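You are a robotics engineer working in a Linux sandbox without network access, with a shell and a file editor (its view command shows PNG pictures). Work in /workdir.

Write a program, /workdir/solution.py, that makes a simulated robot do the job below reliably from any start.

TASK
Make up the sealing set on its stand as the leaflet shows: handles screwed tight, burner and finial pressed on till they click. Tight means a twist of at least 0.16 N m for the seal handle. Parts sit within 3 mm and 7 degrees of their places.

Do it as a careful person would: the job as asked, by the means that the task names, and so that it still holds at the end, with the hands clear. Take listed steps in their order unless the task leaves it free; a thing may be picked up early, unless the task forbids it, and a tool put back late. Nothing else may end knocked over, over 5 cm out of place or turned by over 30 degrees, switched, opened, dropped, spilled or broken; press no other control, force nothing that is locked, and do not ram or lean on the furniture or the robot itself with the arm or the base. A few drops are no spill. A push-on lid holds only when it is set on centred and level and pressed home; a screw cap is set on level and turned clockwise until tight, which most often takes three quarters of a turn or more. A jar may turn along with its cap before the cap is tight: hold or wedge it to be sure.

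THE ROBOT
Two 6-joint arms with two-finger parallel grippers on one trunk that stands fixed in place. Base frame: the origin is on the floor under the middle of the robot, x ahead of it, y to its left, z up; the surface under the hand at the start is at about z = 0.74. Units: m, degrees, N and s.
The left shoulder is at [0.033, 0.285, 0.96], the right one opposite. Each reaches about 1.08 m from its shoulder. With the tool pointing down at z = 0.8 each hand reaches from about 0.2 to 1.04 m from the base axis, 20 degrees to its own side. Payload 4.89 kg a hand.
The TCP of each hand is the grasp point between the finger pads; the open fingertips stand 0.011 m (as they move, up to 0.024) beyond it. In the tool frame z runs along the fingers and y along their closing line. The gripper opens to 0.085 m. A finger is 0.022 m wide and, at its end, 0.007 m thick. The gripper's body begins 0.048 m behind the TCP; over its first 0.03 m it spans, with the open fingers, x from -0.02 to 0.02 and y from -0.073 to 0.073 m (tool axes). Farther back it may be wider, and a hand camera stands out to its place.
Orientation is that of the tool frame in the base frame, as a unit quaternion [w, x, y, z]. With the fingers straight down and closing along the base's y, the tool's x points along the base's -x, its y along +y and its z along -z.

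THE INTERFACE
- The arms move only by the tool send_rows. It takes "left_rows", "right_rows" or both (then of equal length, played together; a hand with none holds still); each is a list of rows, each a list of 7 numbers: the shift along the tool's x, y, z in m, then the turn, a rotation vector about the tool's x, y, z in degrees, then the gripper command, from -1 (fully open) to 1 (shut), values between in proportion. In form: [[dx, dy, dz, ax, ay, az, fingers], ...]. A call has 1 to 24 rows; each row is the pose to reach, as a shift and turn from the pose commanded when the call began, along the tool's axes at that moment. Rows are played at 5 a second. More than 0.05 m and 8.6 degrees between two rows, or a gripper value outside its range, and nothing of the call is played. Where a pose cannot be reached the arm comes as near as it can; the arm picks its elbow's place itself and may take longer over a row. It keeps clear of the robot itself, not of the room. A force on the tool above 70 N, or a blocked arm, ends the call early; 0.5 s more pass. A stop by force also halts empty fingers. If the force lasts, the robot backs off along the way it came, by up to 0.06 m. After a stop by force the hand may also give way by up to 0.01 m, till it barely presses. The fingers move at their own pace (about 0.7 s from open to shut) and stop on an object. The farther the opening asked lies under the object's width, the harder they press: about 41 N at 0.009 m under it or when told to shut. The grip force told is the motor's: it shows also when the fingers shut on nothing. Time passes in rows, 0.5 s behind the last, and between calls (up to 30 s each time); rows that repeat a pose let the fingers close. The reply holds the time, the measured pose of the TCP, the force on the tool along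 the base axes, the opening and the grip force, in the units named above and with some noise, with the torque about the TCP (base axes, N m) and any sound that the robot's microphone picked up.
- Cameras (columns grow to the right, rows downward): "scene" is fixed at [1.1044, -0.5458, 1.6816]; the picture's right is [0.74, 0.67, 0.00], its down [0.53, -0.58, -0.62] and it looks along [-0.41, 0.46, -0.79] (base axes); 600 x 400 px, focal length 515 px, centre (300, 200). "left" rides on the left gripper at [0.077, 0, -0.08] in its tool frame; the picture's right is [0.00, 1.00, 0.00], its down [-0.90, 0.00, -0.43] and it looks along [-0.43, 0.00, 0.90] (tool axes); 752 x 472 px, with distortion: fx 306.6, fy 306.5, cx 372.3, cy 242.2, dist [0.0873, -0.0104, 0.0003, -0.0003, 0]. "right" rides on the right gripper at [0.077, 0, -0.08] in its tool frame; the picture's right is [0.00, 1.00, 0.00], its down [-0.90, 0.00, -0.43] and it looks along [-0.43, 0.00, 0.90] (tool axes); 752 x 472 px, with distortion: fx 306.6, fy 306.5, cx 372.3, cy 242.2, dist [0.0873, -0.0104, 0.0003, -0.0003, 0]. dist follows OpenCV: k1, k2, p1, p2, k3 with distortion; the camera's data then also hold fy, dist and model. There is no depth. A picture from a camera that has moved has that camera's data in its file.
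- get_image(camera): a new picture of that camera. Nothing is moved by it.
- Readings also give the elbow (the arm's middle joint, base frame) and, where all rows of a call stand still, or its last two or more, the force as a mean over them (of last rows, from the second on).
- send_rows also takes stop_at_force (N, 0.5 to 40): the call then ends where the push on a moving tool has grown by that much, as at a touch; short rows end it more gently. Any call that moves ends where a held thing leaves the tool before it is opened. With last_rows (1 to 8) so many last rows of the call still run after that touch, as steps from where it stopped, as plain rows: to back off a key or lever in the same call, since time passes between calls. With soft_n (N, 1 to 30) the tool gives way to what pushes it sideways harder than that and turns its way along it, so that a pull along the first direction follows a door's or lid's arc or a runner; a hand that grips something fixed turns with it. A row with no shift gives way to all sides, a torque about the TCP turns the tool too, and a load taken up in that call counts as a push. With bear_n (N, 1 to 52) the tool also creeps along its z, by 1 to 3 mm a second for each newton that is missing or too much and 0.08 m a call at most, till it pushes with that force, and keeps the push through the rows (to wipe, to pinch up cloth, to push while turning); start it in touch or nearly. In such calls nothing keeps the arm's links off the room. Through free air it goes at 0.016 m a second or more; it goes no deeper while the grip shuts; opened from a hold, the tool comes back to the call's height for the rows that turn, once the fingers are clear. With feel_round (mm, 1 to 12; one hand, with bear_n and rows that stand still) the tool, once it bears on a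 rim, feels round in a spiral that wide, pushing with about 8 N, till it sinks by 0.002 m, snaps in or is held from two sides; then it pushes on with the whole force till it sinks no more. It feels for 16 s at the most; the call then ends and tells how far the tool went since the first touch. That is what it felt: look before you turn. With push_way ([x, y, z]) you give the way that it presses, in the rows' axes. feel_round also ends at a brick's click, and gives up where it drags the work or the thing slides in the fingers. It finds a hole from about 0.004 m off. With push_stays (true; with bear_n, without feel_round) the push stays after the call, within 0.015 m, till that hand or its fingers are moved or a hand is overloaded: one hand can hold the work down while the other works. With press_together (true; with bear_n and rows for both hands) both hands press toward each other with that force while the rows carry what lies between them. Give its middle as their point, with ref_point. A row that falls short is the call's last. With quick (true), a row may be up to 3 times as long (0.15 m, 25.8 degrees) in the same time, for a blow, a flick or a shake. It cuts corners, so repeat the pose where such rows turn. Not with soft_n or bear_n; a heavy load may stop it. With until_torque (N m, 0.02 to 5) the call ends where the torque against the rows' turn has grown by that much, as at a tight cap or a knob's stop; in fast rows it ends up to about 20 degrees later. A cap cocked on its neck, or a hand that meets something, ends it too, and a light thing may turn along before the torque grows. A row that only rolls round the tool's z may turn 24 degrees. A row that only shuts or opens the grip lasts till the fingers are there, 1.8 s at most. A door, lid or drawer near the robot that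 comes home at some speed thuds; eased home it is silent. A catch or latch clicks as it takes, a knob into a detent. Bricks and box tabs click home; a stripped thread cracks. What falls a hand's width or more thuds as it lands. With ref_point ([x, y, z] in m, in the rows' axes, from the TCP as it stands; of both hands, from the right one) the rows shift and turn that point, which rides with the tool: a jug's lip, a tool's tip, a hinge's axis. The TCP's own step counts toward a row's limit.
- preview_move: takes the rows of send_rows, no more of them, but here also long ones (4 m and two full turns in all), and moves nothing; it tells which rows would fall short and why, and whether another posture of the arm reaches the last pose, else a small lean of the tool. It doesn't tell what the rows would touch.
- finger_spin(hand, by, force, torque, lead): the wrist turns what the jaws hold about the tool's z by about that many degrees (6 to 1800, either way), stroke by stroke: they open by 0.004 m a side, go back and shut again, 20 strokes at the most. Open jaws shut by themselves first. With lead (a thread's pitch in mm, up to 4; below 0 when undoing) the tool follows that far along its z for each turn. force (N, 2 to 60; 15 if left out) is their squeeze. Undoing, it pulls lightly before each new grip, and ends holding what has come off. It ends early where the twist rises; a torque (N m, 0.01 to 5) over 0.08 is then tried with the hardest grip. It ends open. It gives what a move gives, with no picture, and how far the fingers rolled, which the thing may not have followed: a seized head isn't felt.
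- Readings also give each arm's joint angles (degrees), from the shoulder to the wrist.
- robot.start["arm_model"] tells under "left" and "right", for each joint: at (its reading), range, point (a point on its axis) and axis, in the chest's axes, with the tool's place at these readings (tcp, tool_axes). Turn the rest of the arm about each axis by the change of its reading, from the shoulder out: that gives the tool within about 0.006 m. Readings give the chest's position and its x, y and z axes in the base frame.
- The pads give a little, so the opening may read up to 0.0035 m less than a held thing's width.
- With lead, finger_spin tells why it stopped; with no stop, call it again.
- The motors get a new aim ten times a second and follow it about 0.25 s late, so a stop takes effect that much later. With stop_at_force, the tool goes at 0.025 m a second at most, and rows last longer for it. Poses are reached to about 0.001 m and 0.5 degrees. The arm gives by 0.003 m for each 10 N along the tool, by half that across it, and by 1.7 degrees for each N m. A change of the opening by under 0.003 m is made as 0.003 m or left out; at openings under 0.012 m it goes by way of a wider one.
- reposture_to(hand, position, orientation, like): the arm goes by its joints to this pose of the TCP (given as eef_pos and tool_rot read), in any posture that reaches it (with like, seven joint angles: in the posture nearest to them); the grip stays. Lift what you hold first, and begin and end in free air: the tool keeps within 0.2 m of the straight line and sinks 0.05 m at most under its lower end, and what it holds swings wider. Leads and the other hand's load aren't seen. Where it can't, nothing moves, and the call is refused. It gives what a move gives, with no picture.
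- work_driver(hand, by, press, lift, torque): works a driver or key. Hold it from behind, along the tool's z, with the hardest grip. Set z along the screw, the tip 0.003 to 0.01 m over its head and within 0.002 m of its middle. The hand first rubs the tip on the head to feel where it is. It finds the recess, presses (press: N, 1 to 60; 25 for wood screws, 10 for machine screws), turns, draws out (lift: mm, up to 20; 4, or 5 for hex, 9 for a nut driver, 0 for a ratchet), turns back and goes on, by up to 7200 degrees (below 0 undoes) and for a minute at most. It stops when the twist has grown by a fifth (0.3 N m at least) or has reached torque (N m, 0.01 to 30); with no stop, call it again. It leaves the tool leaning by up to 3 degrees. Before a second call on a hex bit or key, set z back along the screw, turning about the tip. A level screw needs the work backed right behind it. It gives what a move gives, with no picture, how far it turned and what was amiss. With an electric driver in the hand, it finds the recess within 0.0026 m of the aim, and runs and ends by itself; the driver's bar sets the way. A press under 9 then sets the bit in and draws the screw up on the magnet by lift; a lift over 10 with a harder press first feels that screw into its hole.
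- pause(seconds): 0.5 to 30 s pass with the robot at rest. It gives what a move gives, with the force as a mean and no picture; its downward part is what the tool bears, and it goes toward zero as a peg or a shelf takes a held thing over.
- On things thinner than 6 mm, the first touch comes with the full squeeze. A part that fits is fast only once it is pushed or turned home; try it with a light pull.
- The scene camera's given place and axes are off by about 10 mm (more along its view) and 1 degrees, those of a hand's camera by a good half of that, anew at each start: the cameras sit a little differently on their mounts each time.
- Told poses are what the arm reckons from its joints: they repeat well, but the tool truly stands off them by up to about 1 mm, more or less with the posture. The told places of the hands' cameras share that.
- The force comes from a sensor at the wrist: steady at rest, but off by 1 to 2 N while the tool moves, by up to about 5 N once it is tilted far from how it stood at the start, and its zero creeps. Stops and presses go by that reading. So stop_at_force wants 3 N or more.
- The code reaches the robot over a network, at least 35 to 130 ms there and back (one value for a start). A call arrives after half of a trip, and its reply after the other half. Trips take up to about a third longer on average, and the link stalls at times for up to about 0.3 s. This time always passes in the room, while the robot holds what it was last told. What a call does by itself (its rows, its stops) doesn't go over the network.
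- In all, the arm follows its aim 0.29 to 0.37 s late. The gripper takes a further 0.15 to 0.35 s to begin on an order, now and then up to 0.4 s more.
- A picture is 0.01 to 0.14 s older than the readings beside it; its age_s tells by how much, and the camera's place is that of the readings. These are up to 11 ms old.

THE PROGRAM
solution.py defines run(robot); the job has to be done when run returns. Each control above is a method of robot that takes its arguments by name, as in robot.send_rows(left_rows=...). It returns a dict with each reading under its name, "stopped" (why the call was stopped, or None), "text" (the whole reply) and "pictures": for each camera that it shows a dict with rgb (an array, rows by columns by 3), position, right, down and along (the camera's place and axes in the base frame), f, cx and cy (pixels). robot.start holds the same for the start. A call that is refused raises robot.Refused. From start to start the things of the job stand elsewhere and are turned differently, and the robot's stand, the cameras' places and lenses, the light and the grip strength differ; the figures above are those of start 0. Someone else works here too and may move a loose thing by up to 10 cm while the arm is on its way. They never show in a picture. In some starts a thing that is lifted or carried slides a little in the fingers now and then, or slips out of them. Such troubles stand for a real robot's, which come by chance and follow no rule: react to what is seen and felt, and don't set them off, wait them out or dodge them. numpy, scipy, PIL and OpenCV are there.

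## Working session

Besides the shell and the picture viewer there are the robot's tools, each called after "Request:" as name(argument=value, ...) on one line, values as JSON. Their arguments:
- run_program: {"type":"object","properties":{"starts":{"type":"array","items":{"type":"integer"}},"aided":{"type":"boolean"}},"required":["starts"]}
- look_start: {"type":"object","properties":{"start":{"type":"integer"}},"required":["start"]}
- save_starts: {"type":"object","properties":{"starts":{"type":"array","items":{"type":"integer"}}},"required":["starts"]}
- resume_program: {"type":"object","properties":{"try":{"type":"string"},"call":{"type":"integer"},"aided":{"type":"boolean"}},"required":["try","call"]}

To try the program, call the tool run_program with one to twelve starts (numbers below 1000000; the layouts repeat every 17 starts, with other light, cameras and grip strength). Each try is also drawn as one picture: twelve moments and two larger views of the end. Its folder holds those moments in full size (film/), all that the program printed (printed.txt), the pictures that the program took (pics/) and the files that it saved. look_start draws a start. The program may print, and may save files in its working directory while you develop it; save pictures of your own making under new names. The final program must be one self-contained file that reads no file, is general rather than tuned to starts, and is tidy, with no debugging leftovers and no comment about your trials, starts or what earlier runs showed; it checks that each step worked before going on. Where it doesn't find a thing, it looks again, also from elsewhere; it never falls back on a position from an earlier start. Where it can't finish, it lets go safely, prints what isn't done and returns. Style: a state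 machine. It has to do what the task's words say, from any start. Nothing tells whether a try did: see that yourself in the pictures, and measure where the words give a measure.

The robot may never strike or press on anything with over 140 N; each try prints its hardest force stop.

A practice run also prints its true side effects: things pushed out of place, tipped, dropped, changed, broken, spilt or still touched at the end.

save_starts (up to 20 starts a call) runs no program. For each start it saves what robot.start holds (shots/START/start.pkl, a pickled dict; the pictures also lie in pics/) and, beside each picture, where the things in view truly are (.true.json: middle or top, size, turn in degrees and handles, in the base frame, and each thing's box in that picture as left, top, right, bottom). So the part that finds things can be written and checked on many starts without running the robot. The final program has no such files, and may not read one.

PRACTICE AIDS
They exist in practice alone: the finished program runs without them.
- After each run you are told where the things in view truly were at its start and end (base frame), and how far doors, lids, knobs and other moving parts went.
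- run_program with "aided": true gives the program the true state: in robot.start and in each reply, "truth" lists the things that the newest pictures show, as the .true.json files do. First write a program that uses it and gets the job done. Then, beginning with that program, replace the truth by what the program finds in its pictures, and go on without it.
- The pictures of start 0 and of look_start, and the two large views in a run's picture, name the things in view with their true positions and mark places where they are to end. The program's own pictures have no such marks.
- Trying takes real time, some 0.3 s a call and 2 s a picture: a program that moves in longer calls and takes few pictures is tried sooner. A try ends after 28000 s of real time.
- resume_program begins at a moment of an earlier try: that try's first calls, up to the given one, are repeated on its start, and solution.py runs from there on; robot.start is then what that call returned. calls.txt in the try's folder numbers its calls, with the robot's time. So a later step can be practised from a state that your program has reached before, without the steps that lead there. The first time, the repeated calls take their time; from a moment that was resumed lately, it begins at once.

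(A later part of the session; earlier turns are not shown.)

```bash
cd /workdir && ls -la . src dev && wc -l src/*.py
```

```text
.:
total 76
drwxr-xr-x  8 agent agent  4096 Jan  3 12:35 .
drwxr-xr-x 22 root  root   4096 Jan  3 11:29 ..
drwxr-xr-x  3 agent agent  4096 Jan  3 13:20 dev
drwxr-xr-x  2 agent agent  4096 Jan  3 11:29 pics
drwxr-xr-x 26 agent agent  4096 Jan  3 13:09 runs
drwxr-xr-x 27 agent agent  4096 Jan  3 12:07 shots
-rw-r--r--  1 agent agent 35930 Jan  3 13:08 solution.py
drwxr-xr-x  2 agent agent  4096 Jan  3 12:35 src
drwxr-xr-x  3 agent agent  4096 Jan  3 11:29 start0

dev:
total 176
drwxr-xr-x 3 agent agent  4096 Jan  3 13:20 .
drwxr-xr-x 8 agent agent  4096 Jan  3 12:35 ..
-rw-r--r-- 1 agent agent 40770 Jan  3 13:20 _all.py
-rw-r--r-- 1 agent agent  1111 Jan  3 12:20 ba.py
-rw-r--r-- 1 agent agent  4045 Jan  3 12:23 cal.pkl
-rw-r--r-- 1 agent agent 11097 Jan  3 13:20 cal2.pkl
-rw-r--r-- 1 agent agent   564 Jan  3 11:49 e1.py
-rw-r--r-- 1 agent agent  1178 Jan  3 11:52 e2.py
-rw-r--r-- 1 agent agent  1527 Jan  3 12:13 e3.py
-rw-r--r-- 1 agent agent  2428 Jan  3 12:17 e4.py
-rw-r--r-- 1 agent agent   463 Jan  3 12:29 e5.py
-rw-r--r-- 1 agent agent  3443 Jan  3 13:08 e6.py
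-rw-r--r-- 1 agent agent   833 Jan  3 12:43 e7.py
-rw-r--r-- 1 agent agent   956 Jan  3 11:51 geo.py
drwxr-xr-x 2 agent agent  4096 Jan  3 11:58 img
-rw-r--r-- 1 agent agent   703 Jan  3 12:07 kin.py
-rw-r--r-- 1 agent agent  1979 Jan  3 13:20 lib.py
-rw-r--r-- 1 agent agent   520 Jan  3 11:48 m1.py
-rw-r--r-- 1 agent agent  1406 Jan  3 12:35 rec.py
-rw-r--r-- 1 agent agent  4493 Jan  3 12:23 shapeopt.py
-rw-r--r-- 1 agent agent  4016 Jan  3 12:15 standfit.py
-rw-r--r-- 1 agent agent   905 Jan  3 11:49 t1.py
-rw-r--r-- 1 agent agent  2024 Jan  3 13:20 t_cal.py
-rw-r--r-- 1 agent agent  2617 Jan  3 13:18 t_col.py
-rw-r--r-- 1 agent agent   891 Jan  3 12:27 t_m1.py
-rw-r--r-- 1 agent agent   387 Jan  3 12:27 t_m2.py
-rw-r--r-- 1 agent agent   867 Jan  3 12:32 t_m3.py
-rw-r--r-- 1 agent agent   822 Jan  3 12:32 t_m4.py
-rw-r--r-- 1 agent agent   774 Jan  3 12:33 t_m5.py
-rw-r--r-- 1 agent agent  1293 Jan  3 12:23 t_shape.py
-rw-r--r-- 1 agent agent   877 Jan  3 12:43 vs.py
-rw-r--r-- 1 agent agent  2724 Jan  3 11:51 xlib.py

src:
total 56
drwxr-xr-x 2 agent agent  4096 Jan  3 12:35 .
drwxr-xr-x 8 agent agent  4096 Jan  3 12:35 ..
-rw-r--r-- 1 agent agent 12139 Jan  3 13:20 a_head.py
-rw-r--r-- 1 agent agent  4467 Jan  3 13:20 b_shapes.py
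-rw-r--r-- 1 agent agent 16949 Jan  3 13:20 c_view.py
-rw-r--r-- 1 agent agent  7215 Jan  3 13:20 d_arm.py
  291 src/a_head.py
   86 src/b_shapes.py
  335 src/c_view.py
  153 src/d_arm.py
  865 total
```

```bash
cd /workdir && cat src/a_head.py src/b_shapes.py
```

```text
"""Makes up the sealing set on its stand, in the order of the leaflet.

Every thing on the table has a 3D model that is fitted to the edges in the hand cameras' pictures. The cameras are
calibrated on the stand. A state machine takes the parts one by one: find, grasp, carry, insert, fasten, check.
"""
import itertools
from dataclasses import dataclass
from functools import cache, cached_property

import cv2
import numpy as np
from scipy.optimize import least_squares
from scipy.spatial import cKDTree
from scipy.spatial.transform import Rotation

MM = 0.001
X, Y, Z = np.eye(3)
TABLE_Z = 0.74
STAND_HEIGHT = 28 * MM
TRAY_FLOOR = 5 * MM


# ---------------------------------------------------------------- geometry

def turn(axis, degrees):
    return cv2.Rodrigues(np.radians(np.multiply(axis, degrees)))[0]


def cross(a, b):
    return np.array([a[1] * b[2] - a[2] * b[1], a[2] * b[0] - a[0] * b[2], a[0] * b[1] - a[1] * b[0]])


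def unit(v):
    return v / np.maximum(np.linalg.norm(v, axis=-1, keepdims=True), 1e-12)


def length(v):
    return float(np.linalg.norm(v))


def bearing(v):
    return float(np.degrees(np.arctan2(v[1], v[0])))


def angle_between(a, b):
    return float(np.degrees(np.arctan2(length(cross(a, b)), a @ b)))


def swing(a, b):
    """The shortest rotation that takes direction a to direction b."""
    return turn(unit(cross(a, b)), angle_between(a, b))


def wrap(degrees, period=360):
    return (degrees + period / 2) % period - period / 2


class Pose:
    def __init__(self, p=(0, 0, 0), R=np.eye(3)):
        self.p, self.R = np.array(p, float), np.array(R, float)

    def __matmul__(self, other):
        return Pose(self.out(other.p), self.R @ other.R)

    def inverse(self):
        return Pose(-self.p @ self.R, self.R.T)

    def out(self, points):
        return np.asarray(points) @ self.R.T + self.p

    def into(self, points):
        return (np.asarray(points) - self.p) @ self.R

    def shifted(self, by):
        return Pose(self.p + by, self.R)

    def turned(self, R, about):
        return Pose(about + R @ (self.p - about), R @ self.R)


def flat_pose(x, y, z, yaw=0.0):
    return Pose((x, y, z), turn(Z, yaw))


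def grid_of(centre, radius, step):
    """Points of a level grid within a circle."""
    count = int(radius / step)
    points = np.stack(np.meshgrid(*[np.arange(-count, count + 1) * step] * 2, [0]), axis=-1).reshape(-1, 3)
    return centre + points[np.linalg.norm(points, axis=1) <= radius]


def line(a, b, step, margin=0.0):
    """Points along a straight edge, with its direction."""
    a, b = np.array(a, float), np.array(b, float)
    count = max(int(length(b - a) * (1 - 2 * margin) / step), 1)
    share = margin + (1 - 2 * margin) * (np.arange(count) + 0.5) / count
    return a + share[:, None] * (b - a), np.tile(unit(b - a), (count, 1))


def circle(centre, radius, step):
    angles = np.linspace(0, 2 * np.pi, max(int(2 * np.pi * radius / step), 10), endpoint=False)
    outward = np.c_[np.cos(angles), np.sin(angles), 0 * angles]
    return np.add(centre, radius * outward), np.cross(Z, outward)


class Box:
    def __init__(self, x, y, z):
        """Spans along the three axes, in mm."""
        self.low, self.high = np.sort([x, y, z], axis=1).T * MM
        self.corners = np.array(list(itertools.product(*zip(self.low, self.high))))

    def distance(self, points):
        beyond = np.maximum(self.low - points, points - self.high)
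        return np.linalg.norm(np.maximum(beyond, 0), axis=-1) + np.minimum(beyond.max(axis=-1), 0)

    def contains(self, points, margin):
        return ((points > self.low - margin) & (points < self.high + margin)).all(axis=-1)

    def edges(self, eye, step):
        seen = [eye < self.low, eye > self.high]
        found = []
        for along, i, j in itertools.product(range(3), (0, 1), (0, 1)):
            u, v = (along + 1) % 3, (along + 2) % 3
            if seen[i][u] or seen[j][v]:
                a, b = self.low.copy(), self.high.copy()
                a[u] = b[u] = (self.low, self.high)[i][u]
                a[v] = b[v] = (self.low, self.high)[j][v]
                found.append(line(a, b, step, 0.06))
        return found

    def hulls(self):
        return [self.corners]

    def skin(self, step):
        """Points on the surface, closer together along the edges than on the faces."""
        found = []
        for gap, faces in ((step, 2), (3 * step, 1)):
            grid = [np.linspace(a, b, int(np.ceil((b - a) / gap)) + 1) for a, b in zip(self.low, self.high)]
            points = np.stack(np.meshgrid(*grid), axis=-1).reshape(-1, 3)
            found.append(points[((points == self.low) | (points == self.high)).sum(axis=1) >= faces])
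        return np.vstack(found)


class Lathe:
    def __init__(self, *profile, at=(0, 0)):
        """A solid of revolution from (radius, height) pairs in mm, bottom to top."""
        self.radii, self.heights = np.array(profile, float).T * MM
        self.centre = np.array([*at, 0.0]) * MM
        self.outline = np.c_[np.r_[0, self.radii, 0], np.r_[self.heights[0], self.heights, self.heights[-1]]]
        self.normals = unit(np.diff(self.outline, axis=0)[:, ::-1] * [1, -1])
        reach = self.radii.max()
        self.low = self.centre + [-reach, -reach, self.heights[0]]
        self.high = self.centre + [reach, reach, self.heights[-1]]

    def distance(self, points):
        local = points - self.centre
        section = np.stack([np.hypot(local[..., 0], local[..., 1]), local[..., 2]], axis=-1)[..., None, :]
        start, side = self.outline[:-1], np.diff(self.outline, axis=0)
        share = np.clip(((section - start) * side).sum(axis=-1) / (side ** 2).sum(axis=-1), 0, 1)
        gap = np.linalg.norm(section - start - share[..., None] * side, axis=-1).min(axis=-1)
        return np.where(self.contains(points, 0), -gap, gap)

    def contains(self, points, margin):
        local = points - self.centre
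        height = local[..., 2]
        return ((height > self.heights[0] - margin) & (height < self.heights[-1] + margin)
                & (np.hypot(local[..., 0], local[..., 1]) < np.interp(height, self.heights, self.radii) + margin))

    def edges(self, eye, step):
        eye = eye - self.centre
        found = []
        for k, (radius, height) in enumerate(zip(self.radii, self.heights)):
            below, above = self.normals[k], self.normals[k + 1]
            if below[0] * above[1] - below[1] * above[0] > 0:
                points, tangents = circle([0, 0, height], radius, step)
                sight = np.c_[points[:, :2] @ eye[:2] / radius - radius, eye[2] - points[:, 2]]
                low_seen, high_seen = sight @ below > 0, sight @ above > 0
                keep = low_seen | high_seen if below @ above < 0.55 else low_seen != high_seen
                found.append((points[keep] + self.centre, tangents[keep]))
        for (r0, z0), (r1, z1), normal in zip(self.outline[1:-2], self.outline[2:-1], self.normals[1:-1]):
            spread = (normal[0] * r0 - normal[1] * (eye[2] - z0)) / max(normal[0] * length(eye[:2]), 1e-9)
            if abs(spread) < 1 and z1 - z0 > step / 2:
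                for side in (-1, 1):
                    angle = np.arctan2(eye[1], eye[0]) + side * np.arccos(spread)
                    outward = np.array([np.cos(angle), np.sin(angle), 0])
                    found.append(line(self.centre + r0 * outward + z0 * Z, self.centre + r1 * outward + z1 * Z, step))
        return found

    def hulls(self):
        rings = [circle(self.centre + z * Z, r, r / 3)[0] for r, z in zip(self.radii, self.heights)]
        return [np.vstack(pair) for pair in zip(rings, rings[1:])]

    def skin(self, step):
        heights = np.unique(np.r_[self.heights, np.arange(self.heights[0], self.heights[-1], step)])
        rings = [(np.interp(z, self.heights, self.radii), z) for z in heights]
        rings += [(r, self.heights[end]) for end in (0, -1) for r in np.arange(step, self.radii[end], 2 * step)]
        return np.vstack([circle(self.centre + z * Z, r, step)[0] for r, z in rings])


class Shape:
    """Pieces that make up a thing, and rims: edges drawn anticlockwise about their darker side."""

    def __init__(self, *pieces, rims=(), step=1.5 * MM, outlined=True):
        self.pieces, self.rims, self.step, self.outlined = pieces, list(rims), step, outlined
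        self.low = np.min([piece.low for piece in pieces], axis=0)
        self.high = np.max([piece.high for piece in pieces], axis=0)
        self.middle = (self.low + self.high) / 2
        self.height = self.high[2]
        self.size = length(self.high - self.middle)
        self.skin = np.vstack([piece.skin(2.5 * MM) for piece in pieces])


class Part(Shape):
    """A loose part of the set, standing on z = 0. grips are the stretches of its axis where it can be held, as
    (from, to, width, cost); tilts are the angles at which it can come to rest."""

    def __init__(self, material, *pieces, grips, tilts=(0, 90), square=False, reversible=False, **look):
        super().__init__(*pieces, **look)
        self.material, self.grips, self.tilts = material, grips, tilts
        self.square, self.reversible = square, reversible


def round_rim(x, y, z, radius, step=1.5, facing=1):
    points, tangents = circle(np.array([x, y, z]) * MM, radius * MM, step * MM)
    return points, facing * tangents, facing


def square_rim(x, y, z, half_x, half_y, step=2.0, dark_inside=True):
    corners = np.array([[x + i * half_x, y + j * half_y, z] for i, j in ((-1, -1), (1, -1), (1, 1), (-1, 1))]) * MM
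    corners = corners if dark_inside else corners[::-1]
    sides = [line(a, b, step * MM, min(0.15, 2 * MM / length(b - a))) for a, b in zip(corners, np.roll(corners, -1, 0))]
    return *(np.vstack(each) for each in zip(*sides)), 1


def bore(radius, z=0):
    """The rim of a bore in a part's underside (z = 0) or top."""
    return round_rim(0, 0, z, radius, 1, facing=1 if z else -1)


class Thing:
    def __init__(self, kind, pose):
        self.kind, self.pose, self.shape = kind, pose, SHAPES[kind]
        self.views = []

    @property
    def middle(self):
        return self.pose.out(self.shape.middle)

    @property
    def axis(self):
        return self.pose.R[:, 2]

    def at(self, pose):
        return Thing(self.kind, pose)

    def distance(self, points):
        local = self.pose.into(points)
        return np.min([piece.distance(local) for piece in self.shape.pieces], axis=0)

    @property
    def skin(self):
        return self.pose.out(self.shape.skin)

    @property
    def tilt(self):
        return angle_between(self.axis, Z)

    def edges(self, eye):
        """Points and directions of the edges that face the eye, and which of them are rims."""
        shape, eye = self.shape, self.pose.into(eye)
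        outline = [e for piece in shape.pieces for e in piece.edges(eye, shape.step)] if shape.outlined else []
        rims = [(points, tangents) for points, tangents, facing in shape.rims
                if facing * unit(eye - points[0])[2] > 0.25]
        points, tangents = (np.vstack(each) for each in zip((np.zeros((0, 3)),) * 2, *outline, *rims))
        is_rim = np.arange(len(points)) >= sum(len(edge[0]) for edge in outline)
        return self.pose.out(points), tangents @ self.pose.R.T, is_rim

    def hides(self, points, eye, margin):
        """Which of the points lie behind this thing, seen from the eye."""
        hidden = np.zeros(len(points), bool)
        start = self.pose.into(points)
        sight = unit(self.pose.into(eye) - start) + 1e-12
        for piece in self.shape.pieces:
            a, b = (piece.low - margin - start) / sight, (piece.high + margin - start) / sight
            enter, leave = np.maximum(np.minimum(a, b).max(axis=1), 0), np.maximum(a, b).min(axis=1)
            hit = leave > enter
            if isinstance(piece, Lathe) and hit.any():
                way = enter[hit, None] + (leave - enter)[hit, None] * np.linspace(0, 1, 30)
                hit[hit] = piece.contains(start[hit, None] + way[..., None] * sight[hit, None], margin).any(axis=1)
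            hidden |= hit
        return hidden


# ---------------------------------------------------------------- the things (mm)

SOCKETS = [(-98, 45), (-36, 45), (26, 45)]
WELL = (94, 43)
BATON_HOLES = [(-100, -50), (-58, -50), (-16, -50), (26, -50)]
SPINDLE = (88, -42)
RACK = ((-96.5, -67.5), (-85, 85))
LEAFLET_LEAN = 30


def tray(half_x, half_y, *fittings):
    walls = [Box((-half_x, half_x), (side * half_y, side * (half_y - 4.5)), (5, 17)) for side in (-1, 1)]
    walls += [Box((side * half_x, side * (half_x - 4.5)), (-half_y, half_y), (5, 17)) for side in (-1, 1)]
    return Shape(*walls, *fittings, outlined=False, rims=[square_rim(0, 0, 17, half_x - 4, half_y - 4, 5)])


def spool(colour, width):
    return Part(colour, Lathe((21.3, 0), (21.3, 17)), rims=[bore(4.2), bore(4.2, 17)],
                grips=[(0, 17, width, 0)], reversible=True)


def baton(colour):
    return Part(colour, Box((-5.9, 5.9), (-5.9, 5.9), (0, 90)), step=2 * MM,
                grips=[(35, 90, 12, 0)], square=True, reversible=True)


SHAPES = {
    'stand': Shape(Box((-130, 130), (-85, 85), (0, 28)), Lathe((3.5, 28), (3.5, 74), at=SPINDLE), outlined=False,
                   rims=[square_rim(0, 0, 28, 130, 85, 6, dark_inside=False), round_rim(*WELL, 28, 22.6, 2.5),
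                         *(square_rim(x, y, 28, 13.5, 13.5, 2.5) for x, y in SOCKETS),
                         *(square_rim(x, y, 28, 6.6, 6.6) for x, y in BATON_HOLES)]),
    'lamp tray': tray(119, 104, Box(*RACK, (5, 19))),
    'seal tray': tray(109, 99, *(Lathe((3, 5), (3, 17), at=(-68, y)) for y in (-60, 0, 60))),
    'leaflet': Shape(Box((-213, 213), (0, 300), (-3, 0)), outlined=False,
                     rims=[square_rim(0, 150, 0, 213, 150, 8, dark_inside=False)]),
    'die': Part('brass', Box((-12.7, 12.7), (-12.7, 12.7), (0, 26)), Lathe((3.8, 26), (3.8, 48), (3.2, 49)),
                grips=[(0, 26, 26, 0), (27, 48, 7.6, 4)], square=True),
    'ferrule': Part('steel', Lathe((10.45, 0), (10.45, 12)), rims=[bore(4.2), bore(4.2, 12)],
                    grips=[(0, 12, 21, 0)], reversible=True),
    'handle': Part('dark wood', Lathe((10, 0), (9.9, 16.5), (7.3, 26.6), (13.45, 39.6), (13.5, 61.5), (6.9, 68)),
                   grips=[(40, 61, 27.7, 0), (0, 16, 20, 3)], tilts=(0, 86, 180)),
    'lamp': Part('copper', Lathe((21.5, 0), (21.5, 33.4), (7.4, 40), (7.4, 48.5)),
                 grips=[(0, 33, 43.7, 0), (40, 48.5, 15, 3)]),
    'burner': Part('brass', Lathe((12.5, 0), (12.5, 14.2), (5.8, 14.3), (5.8, 21.7), (2.3, 23.7), (2.3, 28.4)),
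                   rims=[bore(7.6)], grips=[(0, 14, 26, 0), (14.5, 22, 12, 1)], tilts=(0, 90, 125)),
    'snuffer': Part('steel', Lathe((9.3, 0), (9.3, 21.6), (5.6, 24.7), (1, 26)), rims=[bore(6.6)],
                    grips=[(0, 21.5, 18.8, 0)], tilts=(0, 90, 180)),
    'green spool': spool('green', 41),
    'red spool': spool('red', 39.5),
    'finial': Part('brass', Lathe((8.7, 0), (8.7, 15.5), (5.2, 17.3), (1, 18)), rims=[bore(3.8)],
                   grips=[(0, 15, 17.6, 0)], tilts=(0, 90, 180)),
    'red baton': baton('red'),
    'green baton': baton('green'),
    'blue baton': baton('blue'),
}


@dataclass
class Step:
    """A part's place on the stand: its axis, and the height of its underside where it first meets the opening or pin
    (entry), where it comes to rest when set on, and where it is home. on is the step of the part that carries it."""
    name: str
    kind: str
    place: tuple
    entry: float
    rest: float
    home: float
    on: 'Step' = None
    part: 'Thing' = None


def leaflet_steps():
    dies = [Step(f'die {k}', 'die', place, 28, 14, 14) for k, place in enumerate(SOCKETS, 1)]
    ferrules = [Step(f'ferrule {k}', 'ferrule', die.place, 63, 40, 40, die) for k, die in enumerate(dies, 1)]
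    handles = [Step(f'handle {k}', 'handle', die.place, 63, 59.5, 52, die) for k, die in enumerate(dies, 1)]
    lamp = Step('lamp', 'lamp', WELL, 28, 14, 14)
    burner = Step('burner', 'burner', WELL, 63, 56, 54, lamp)
    colours = ('red', 'red', 'green', 'blue')
    return [*dies, *ferrules, *handles, lamp, burner, Step('snuffer', 'snuffer', WELL, 82, 68, 68, burner),
            Step('green spool', 'green spool', SPINDLE, 74, 28, 28),
            Step('red spool', 'red spool', SPINDLE, 74, 45, 45),
            Step('finial', 'finial', SPINDLE, 74, 66, 64.5),
            *(Step(f'baton {k} ({colour})', f'{colour} baton', place, 28, 14, 14)
              for k, (colour, place) in enumerate(zip(colours, BATON_HOLES), 1))]
```

```bash
cd /workdir && cat src/c_view.py
```

```text
# ---------------------------------------------------------------- the gripper

OPEN = 0.085
CAMERA_AXES = np.array([[0, 1, 0], [-0.9028, 0, -0.4301], [-0.4301, 0, 0.9028]]).T


def fingertip(opening):
    """How far the fingertips stand beyond the TCP at this opening."""
    return np.sqrt(0.0575 ** 2 - (opening / 2 - 0.0057) ** 2) - 0.033


class Gripper:
    """The hand at one opening, as convex prisms: a span along x and an outline in (y, distance behind the TCP)."""

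    def __init__(self, opening):
        pad, tip = opening / 2 / MM, -fingertip(opening) / MM
        elbow, top = max(pad + 34, 68), 72 + opening / MM / 4
        fingers = [(11, [(pad, tip), (pad + 7.3, tip), (pad + 7.3, tip + 38), (pad, tip + 38)]),
                   (11.5, [(pad + 7, tip + 6), (pad + 13.5, tip + 6), (pad + 34, tip + 45), (pad + 7, tip + 45)]),
                   (14, [(pad + 1, tip + 38), (pad + 31, tip + 38), (pad + 35, tip + 47), (elbow, top),
                         (pad + 1, top)]),
                   (20, [(pad + 1, tip + 60), (pad + 22, tip + 60), (45, 90), (10, 90)])]
        prisms = [((-x, x), np.multiply(outline, (side, 1))[::side]) for x, outline in fingers for side in (-1, 1)]
        self.finger_count = len(prisms)
        blocks = [((-21, 21), 30, 47, 80), ((-41, 41), 45, 94, 130), ((-58, -20), 18, 80, 127),
                  ((-30, 30), elbow + 4, top - 4, 100), ((30, 103), 21, 80, 130)]
        prisms += [(x, np.array([(-y, near), (y, near), (y, far), (-y, far)])) for x, y, near, far in blocks]
        planes, self.hulls = [], []
        for (left, right), outline in prisms:
            normals = unit(np.roll(outline, -1, 0) - outline)[:, ::-1] * [1, -1]
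            planes.append([(-1, 0, 0, left), (1, 0, 0, -right),
                           *((0, n[0], -n[1], -n @ corner) for n, corner in zip(normals, outline))])
            self.hulls.append(np.array([(x, y, -behind) for x in (left, right) for y, behind in outline]) * MM)
        self.planes = (np.vstack(planes) * [1, 1, 1, MM]).astype(np.float32)
        self.firsts = np.cumsum([0] + [len(each) for each in planes[:-1]])
        self.corners = np.vstack(self.hulls)

    def distance(self, points):
        """The least distance of any of the points (tool frame) from the hand."""
        if not len(points):
            return np.inf
        beyond = self.planes[:, :3] @ points.T.astype(np.float32) + self.planes[:, 3:]
        return float(min(part.max(axis=0).min() for part in np.split(beyond, self.firsts[1:])))


@cache
def gripper_at(half_millimetres):
    return Gripper(half_millimetres * MM / 2)


def gripper(opening):
    return gripper_at(round(2 * opening / MM))


# ---------------------------------------------------------------- pictures

class Camera:
    """What a camera's pictures share: its error of place (mm) and turn (degrees), and the stand's colour in them."""

    def __init__(self, in_tool=None):
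        self.in_tool, self.mount, self.wood = in_tool, np.zeros(6), np.array([220.0, 188, 138])


class View:
    def __init__(self, picture, camera, opening=OPEN):
        self.image, self.camera, self.opening = picture['rgb'], camera, opening
        axes = np.c_[picture['right'], picture['down'], picture['along']]
        self.told = Pose(picture['position'], Rotation.from_matrix(axes).as_matrix())
        self.focal = np.array([picture['f'], picture.get('fy', picture['f'])])
        self.centre = np.array([picture['cx'], picture['cy']]) - 0.5
        self.distortion = picture.get('dist', np.zeros(5))
        self.tool = None if camera.in_tool is None else self.told @ camera.in_tool.inverse()
        self.carried = []
        self.update()

    def mounted(self, mount):
        return self.told @ Pose(mount[:3] * MM, turn(mount[3:], 1))

    def update(self):
        """Takes over the camera's present mount error, and masks the hand."""
        self.pose = self.mounted(self.camera.mount)
        self.free = np.ones(self.image.shape[:2], np.uint8)
        if self.tool is not None:
            hand = gripper(self.opening)
            for hull in hand.hulls[:hand.finger_count + 1]:
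                self.fill(self.free, self.tool.out(hull), 0)
        self.free = cv2.erode(self.free, np.ones((9, 9), np.uint8), borderValue=0)

    @cached_property
    def rgb(self):
        return self.image.astype(np.float32)

    @cached_property
    def materials(self):
        """For each material, where the picture has its colour. Colours are taken relative to the stand's wood."""
        smooth = cv2.GaussianBlur(self.rgb, (0, 0), 0.8) + 10
        red, green, blue = np.log(smooth / (self.camera.wood + 10)).transpose(2, 0, 1).astype(np.float32)
        warm, cool = red - green, blue - green
        contrast = cv2.morphologyEx(green, cv2.MORPH_GRADIENT, np.ones((11, 11), np.uint8))
        masks = {'red': (warm > 0.35) & (cool > -0.3 * warm),
                 'copper': (warm > 0.27) & (cool < -0.25 * warm) & (cool > -1.5 * warm),
                 'brass': (cool < -0.36) & (warm < 0.28) & (warm > -0.15),
                 'green': (warm < -0.2) & (cool < 0.05),
                 'blue': (cool > 0.27) & (red < -0.4),
                 'dark wood': (red < -0.7) & (np.abs(warm) < 0.2) & (np.abs(cool - 0.07) < 0.2),
                 'steel': (warm < 0.04) & (np.abs(cool - 0.21) < 0.15) & (contrast > 0.22)}
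        return {name: mask.astype(np.uint8) * 255 for name, mask in masks.items()}

    @cached_property
    def grain(self):
        """The direction of the edge at each pixel as a doubled angle, of length 1 where the edge is clear."""
        light = np.log(cv2.GaussianBlur(self.rgb, (0, 0), 1.0) + 40)
        gx, gy = (cv2.Sobel(light, cv2.CV_32F, *way, scale=1 / 8) for way in ((1, 0), (0, 1)))
        doubled = np.dstack([(gx * gx - gy * gy).mean(axis=2), (2 * gx * gy).mean(axis=2)])
        return doubled / ((gx * gx + gy * gy).mean(axis=2, keepdims=True) + 0.015 ** 2) * self.free[..., None]

    def project(self, points, pose=None):
        local = (pose or self.pose).into(points)
        depth = np.maximum(local[..., 2], 1e-4)
        x, y = np.clip(local[..., 0] / depth, -2, 2), np.clip(local[..., 1] / depth, -1.4, 1.4)
        k1, k2, p1, p2, k3 = self.distortion
        r2 = x * x + y * y
        gain = 1 + r2 * (k1 + r2 * (k2 + r2 * k3))
        bent = [x * gain + 2 * p1 * x * y + p2 * (r2 + 2 * x * x), y * gain + p1 * (r2 + 2 * y * y) + 2 * p2 * x * y]
        return np.stack(bent, axis=-1) * self.focal + self.centre

    def fill(self, image, points, value):
        corners = np.round(self.project(points) * 16).astype(np.int32)
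        cv2.fillConvexPoly(image, cv2.convexHull(corners), value, shift=4)

    def sample(self, pixels, image=None, method=cv2.INTER_LINEAR):
        """Values at pixel positions of any array shape; zero outside the picture."""
        image = self.rgb if image is None else image
        flat = pixels.reshape(-1, 2)
        padded = np.zeros((len(flat) // 1024 + 1, 1024, 2), np.float32)
        padded.reshape(-1, 2)[:len(flat)] = flat
        values = cv2.remap(image, padded, None, method).reshape(-1, *image.shape[2:])
        return values[:len(flat)].reshape(*pixels.shape[:-1], *image.shape[2:])

    def shows(self, pixels):
        return self.sample(pixels, self.free, cv2.INTER_NEAREST) > 0

    def visible(self, thing, points, others):
        """Which of a thing's points neither the fingers, the thing itself nor other things hide."""
        pixels = self.project(points)
        if thing in self.carried:
            seen = ((pixels > 4) & (pixels < np.subtract(self.image.shape[1::-1], 5))).all(axis=1)
        else:
            seen = self.shows(pixels)
        eye = self.pose.p
        way = thing.middle - eye
        seen &= ~thing.hides(points, eye, -0.3 * MM)
        for other in [*others, *self.carried]:
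            nearest = eye + way * np.clip((other.middle - eye) @ way / (way @ way), 0, 1)
            if other is not thing and length(other.middle - nearest) < other.shape.size + thing.shape.size:
                seen &= ~other.hides(points + unit(eye - points) * 2 * MM, eye, 0.8 * MM)
        return seen


@dataclass
class Trace:
    """Edge points of a model and where a picture shows them, along their normals."""
    view: View
    points: np.ndarray
    normals: np.ndarray
    found: np.ndarray
    weights: np.ndarray

    def misses(self, pose, camera=None):
        return ((self.view.project(pose.out(self.points), camera) - self.found) * self.normals).sum(axis=1)


def trace(view, thing, others, reach):
    """Looks for each visible edge point of the thing within reach pixels across the edge."""
    points, tangents, is_rim = thing.edges(view.pose.p)
    seen = view.visible(thing, points, others)
    points, tangents, is_rim = points[seen], tangents[seen], is_rim[seen]
    pixels = view.project(points)
    along = view.project(points + 0.1 * MM * tangents) - pixels
    normals = unit(along)[:, ::-1] * [-1, 1]
    offsets = np.arange(-reach - 1.5, reach + 1.6, 0.5)
    across = pixels[:, None] + offsets[:, None] * normals[:, None]
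    strips = [view.sample(across + side * unit(along)[:, None], method=cv2.INTER_CUBIC) for side in (-1, 0, 1)]
    profile = sum(strips) / 3
    change = (profile[:, 2:] - profile[:, :-2]) * 100 / (profile[:, 1:-1].mean(axis=2, keepdims=True) + 40)
    slope = np.where(is_rim[:, None], change.mean(axis=2), np.sqrt((change ** 2).mean(axis=2)))
    before, here, after = slope[:, :-2], slope[:, 1:-1], slope[:, 2:]
    offsets = offsets[2:-2]
    peaks = np.where((here >= before) & (here > after), np.maximum(here, 0), 0)
    best = np.argmax(np.sqrt(peaks) * np.exp(-0.5 * (offsets / reach) ** 2), axis=1)
    before, here, after, peak = (values[np.arange(len(best)), best] for values in (before, here, after, peaks))
    shift = offsets[best] + np.clip(0.25 * (before - after) / np.minimum(before - 2 * here + after, -1e-6), -0.3, 0.3)
    weights = np.clip((peak - 1.2) / 3, 0, 1)
    return Trace(view, thing.pose.into(points), normals, pixels + shift[:, None] * normals, weights)


def support(traces, pose, within=1.0):
    """The share of the visible edge points that the pictures bear out, and their number."""
    agree = np.concatenate([np.sqrt(t.weights) * (np.abs(t.misses(pose)) < within) for t in traces])
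    return float(agree.sum() / max(len(agree), 1)), len(agree)


def fit(thing, views, others, shift_mm, turn_degrees, reaches=(6, 3, 1.5), axes=np.eye(3)):
    """Moves the thing onto its edges in the pictures and returns their support. shift_mm and turn_degrees tell how
    uncertain its pose is along and about each of the axes."""
    first, pivot = thing.pose, thing.middle
    scales = np.r_[np.multiply(shift_mm, MM), turn_degrees]
    free = np.flatnonzero(scales)
    change = np.zeros(6)

    def posed(values):
        amounts = values * scales
        return first.turned(turn(axes @ amounts[3:], 1), pivot).shifted(axes @ amounts[:3])

    for reach in reaches:
        traces = [trace(view, thing, others, reach) for view in views]
        traces = [t for t in traces if len(t.points)]
        if not traces:
            return 0.0, 0

        def misses(values):
            pose = posed(values)
            return np.concatenate([t.misses(pose) for t in traces])

        now = misses(change)
        slopes = np.stack([(misses(change + 1e-3 * np.eye(6)[k]) - now) * 1e3 for k in free], axis=1)
        trust = np.concatenate([t.weights for t in traces])
        step = np.zeros(len(free))
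        for width in np.geomspace(reach, max(reach / 4, 0.4), 6):
            weighted = slopes.T * trust / (1 + ((now + slopes @ step) / width) ** 2) ** 2
            step = -np.linalg.solve(weighted @ slopes + np.eye(len(free)), weighted @ now + change[free])
        change[free] += step
        thing.pose = posed(change)
    return support(traces, thing.pose)


def calibrate(stand, views):
    """Finds the stand's pose and a camera's mount error together, from several of its pictures."""
    camera = views[0].camera
    start = np.r_[stand.pose.p[:2] / MM, TABLE_Z / MM, bearing(stand.pose.R[:, 0]), np.zeros(6)]
    spread = np.array([30, 30, 0.02, 10, 8, 8, 10, 1, 1, 1])
    traces = []
    for view in views:
        single = stand.at(stand.pose)
        match(single, view, 30 * MM, 6)
        share, count = fit(single, [view], [], (20, 20, 20), (1.5, 1.5, 5), (8, 5, 3, 2))
        if share > 0.6 and count > 100:
            traces.append(trace(view, single, [], 2))
    if len(traces) < 3:
        return False

    def misses(values, width):
        pose = flat_pose(*values[:3] * MM, values[3])
        return np.concatenate([t.misses(pose, t.view.mounted(values[4:])) * t.weights for t in traces]
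                              + [(values - start) / spread * width])

    best = start
    for width, reach in ((1.0, 2.5), (0.3, 1.5), (0.3, 1.5)):
        best = least_squares(misses, best, args=(width,), loss='soft_l1', f_scale=width, x_scale=spread).x
        camera.mount, stand.pose = best[4:], flat_pose(*best[:3] * MM, best[3])
        for view in views:
            view.update()
        traces = [trace(view, stand, [], reach) for view in views]
    bare = stand.pose.out(np.array(list(itertools.product(range(-120, 60, 10), (-20, -5, 10), [28]))) * MM)
    colours = [view.sample(pixels[view.shows(pixels)]) for view in views for pixels in [view.project(bare)]]
    camera.wood = np.median(np.vstack(colours), axis=0)
    return support(traces, stand.pose, 0.6)[0] > 0.6


@cache
def pattern(kind, cell):
    """How bright the stand or a tray is in blue light, seen from above, and the height of that pattern."""
    half_x, half_y = SHAPES[kind].high[:2] / MM
    x, y = np.meshgrid(*(np.arange(-count, count + 1) * cell / MM
                         for count in np.round((np.array([half_x, half_y]) + 8) * MM / cell)))
    inset = np.minimum(half_x - np.abs(x), half_y - np.abs(y))
    light = np.where(inset > 0, 1, 0.55)
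    if kind == 'stand':
        for holes, half in ((SOCKETS, 13.5), (BATON_HOLES, 6.6)):
            for hole_x, hole_y in holes:
                light[(np.abs(x - hole_x) < half) & (np.abs(y - hole_y) < half)] = 0
        light[np.hypot(x - WELL[0], y - WELL[1]) < 22.6] = 0.1
        return light.astype(np.float32), STAND_HEIGHT
    light[(inset > 0) & (inset < 8)] = 0.1
    if kind == 'lamp tray':
        light[(x > RACK[0][0]) & (x < RACK[0][1]) & (np.abs(y) < RACK[1][1])] = 0.2
    return light.astype(np.float32), 14 * MM


def match(thing, view, within, degrees, cell=3 * MM):
    """Moves the stand or a tray to where its pattern best matches the picture, near its present pose. Returns how
    well it does."""
    template, height = pattern(thing.kind, cell)
    rows, columns = template.shape
    margin = int(within / cell)
    half = int(np.hypot(rows, columns) / 2 + 1.42 * margin) + 2
    grid = np.stack(np.meshgrid(*[np.arange(-half, half + 1) * cell] * 2, [height]), axis=-1)[:, :, 0]
    pixels = view.project(thing.pose.out(grid))
    shown = view.shows(pixels)
    if not shown.any():
        return 0.0
    light = np.log(view.sample(pixels, cv2.GaussianBlur(view.rgb[..., 2], (0, 0), 0.8)) + 30)
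    light[~shown] = np.percentile(light[shown], 70)
    size = np.array([columns, rows]) + 2 * margin
    best = (-1.0, thing.pose)
    for yaw in np.arange(-degrees, degrees + 0.1, 3):
        R = turn(Z, yaw)
        warp = np.c_[R[:2, :2], half - R[:2, :2] @ (size - 1) / 2]
        turned = cv2.warpAffine(light, warp, size, flags=cv2.INTER_LINEAR | cv2.WARP_INVERSE_MAP)
        _, score, _, spot = cv2.minMaxLoc(cv2.matchTemplate(turned, template, cv2.TM_CCOEFF_NORMED))
        if score > best[0]:
            best = score, thing.pose @ Pose(R @ np.r_[np.subtract(spot, margin) * cell, 0], R)
    thing.pose = best[1]
    return best[0]


def match_leaflet(leaflet, views, within, degrees):
    """Moves the leaflet to where the pictures are brightest just inside its border and darkest just outside."""
    points, tangents = (each[::3] for each in leaflet.shape.rims[0][:2])
    inside, outside = (points + gap * MM * np.cross(Z, tangents) for gap in (-7, 7))
    shifts = grid_of(np.zeros(3), within, 6 * MM)[:, None]
    best = (-np.inf, leaflet.pose)
    for yaw in np.arange(-degrees, degrees + 0.1, 2):
        pose = leaflet.pose.turned(turn(Z, yaw), leaflet.pose.p)
        score = 0
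        for view in views:
            light = np.log(cv2.GaussianBlur(view.rgb[..., 2], (0, 0), 1.5) + 30)
            pixels = [view.project(pose.out(border) + shifts) for border in (inside, outside)]
            step = np.clip(view.sample(pixels[0], light) - view.sample(pixels[1], light), -0.25, 0.25)
            score = score + (step * view.shows(pixels[0]) * view.shows(pixels[1])).sum(axis=1)
        if score.max() > best[0]:
            best = score.max(), pose.shifted(shifts[score.argmax(), 0])
    leaflet.pose = best[1]
```

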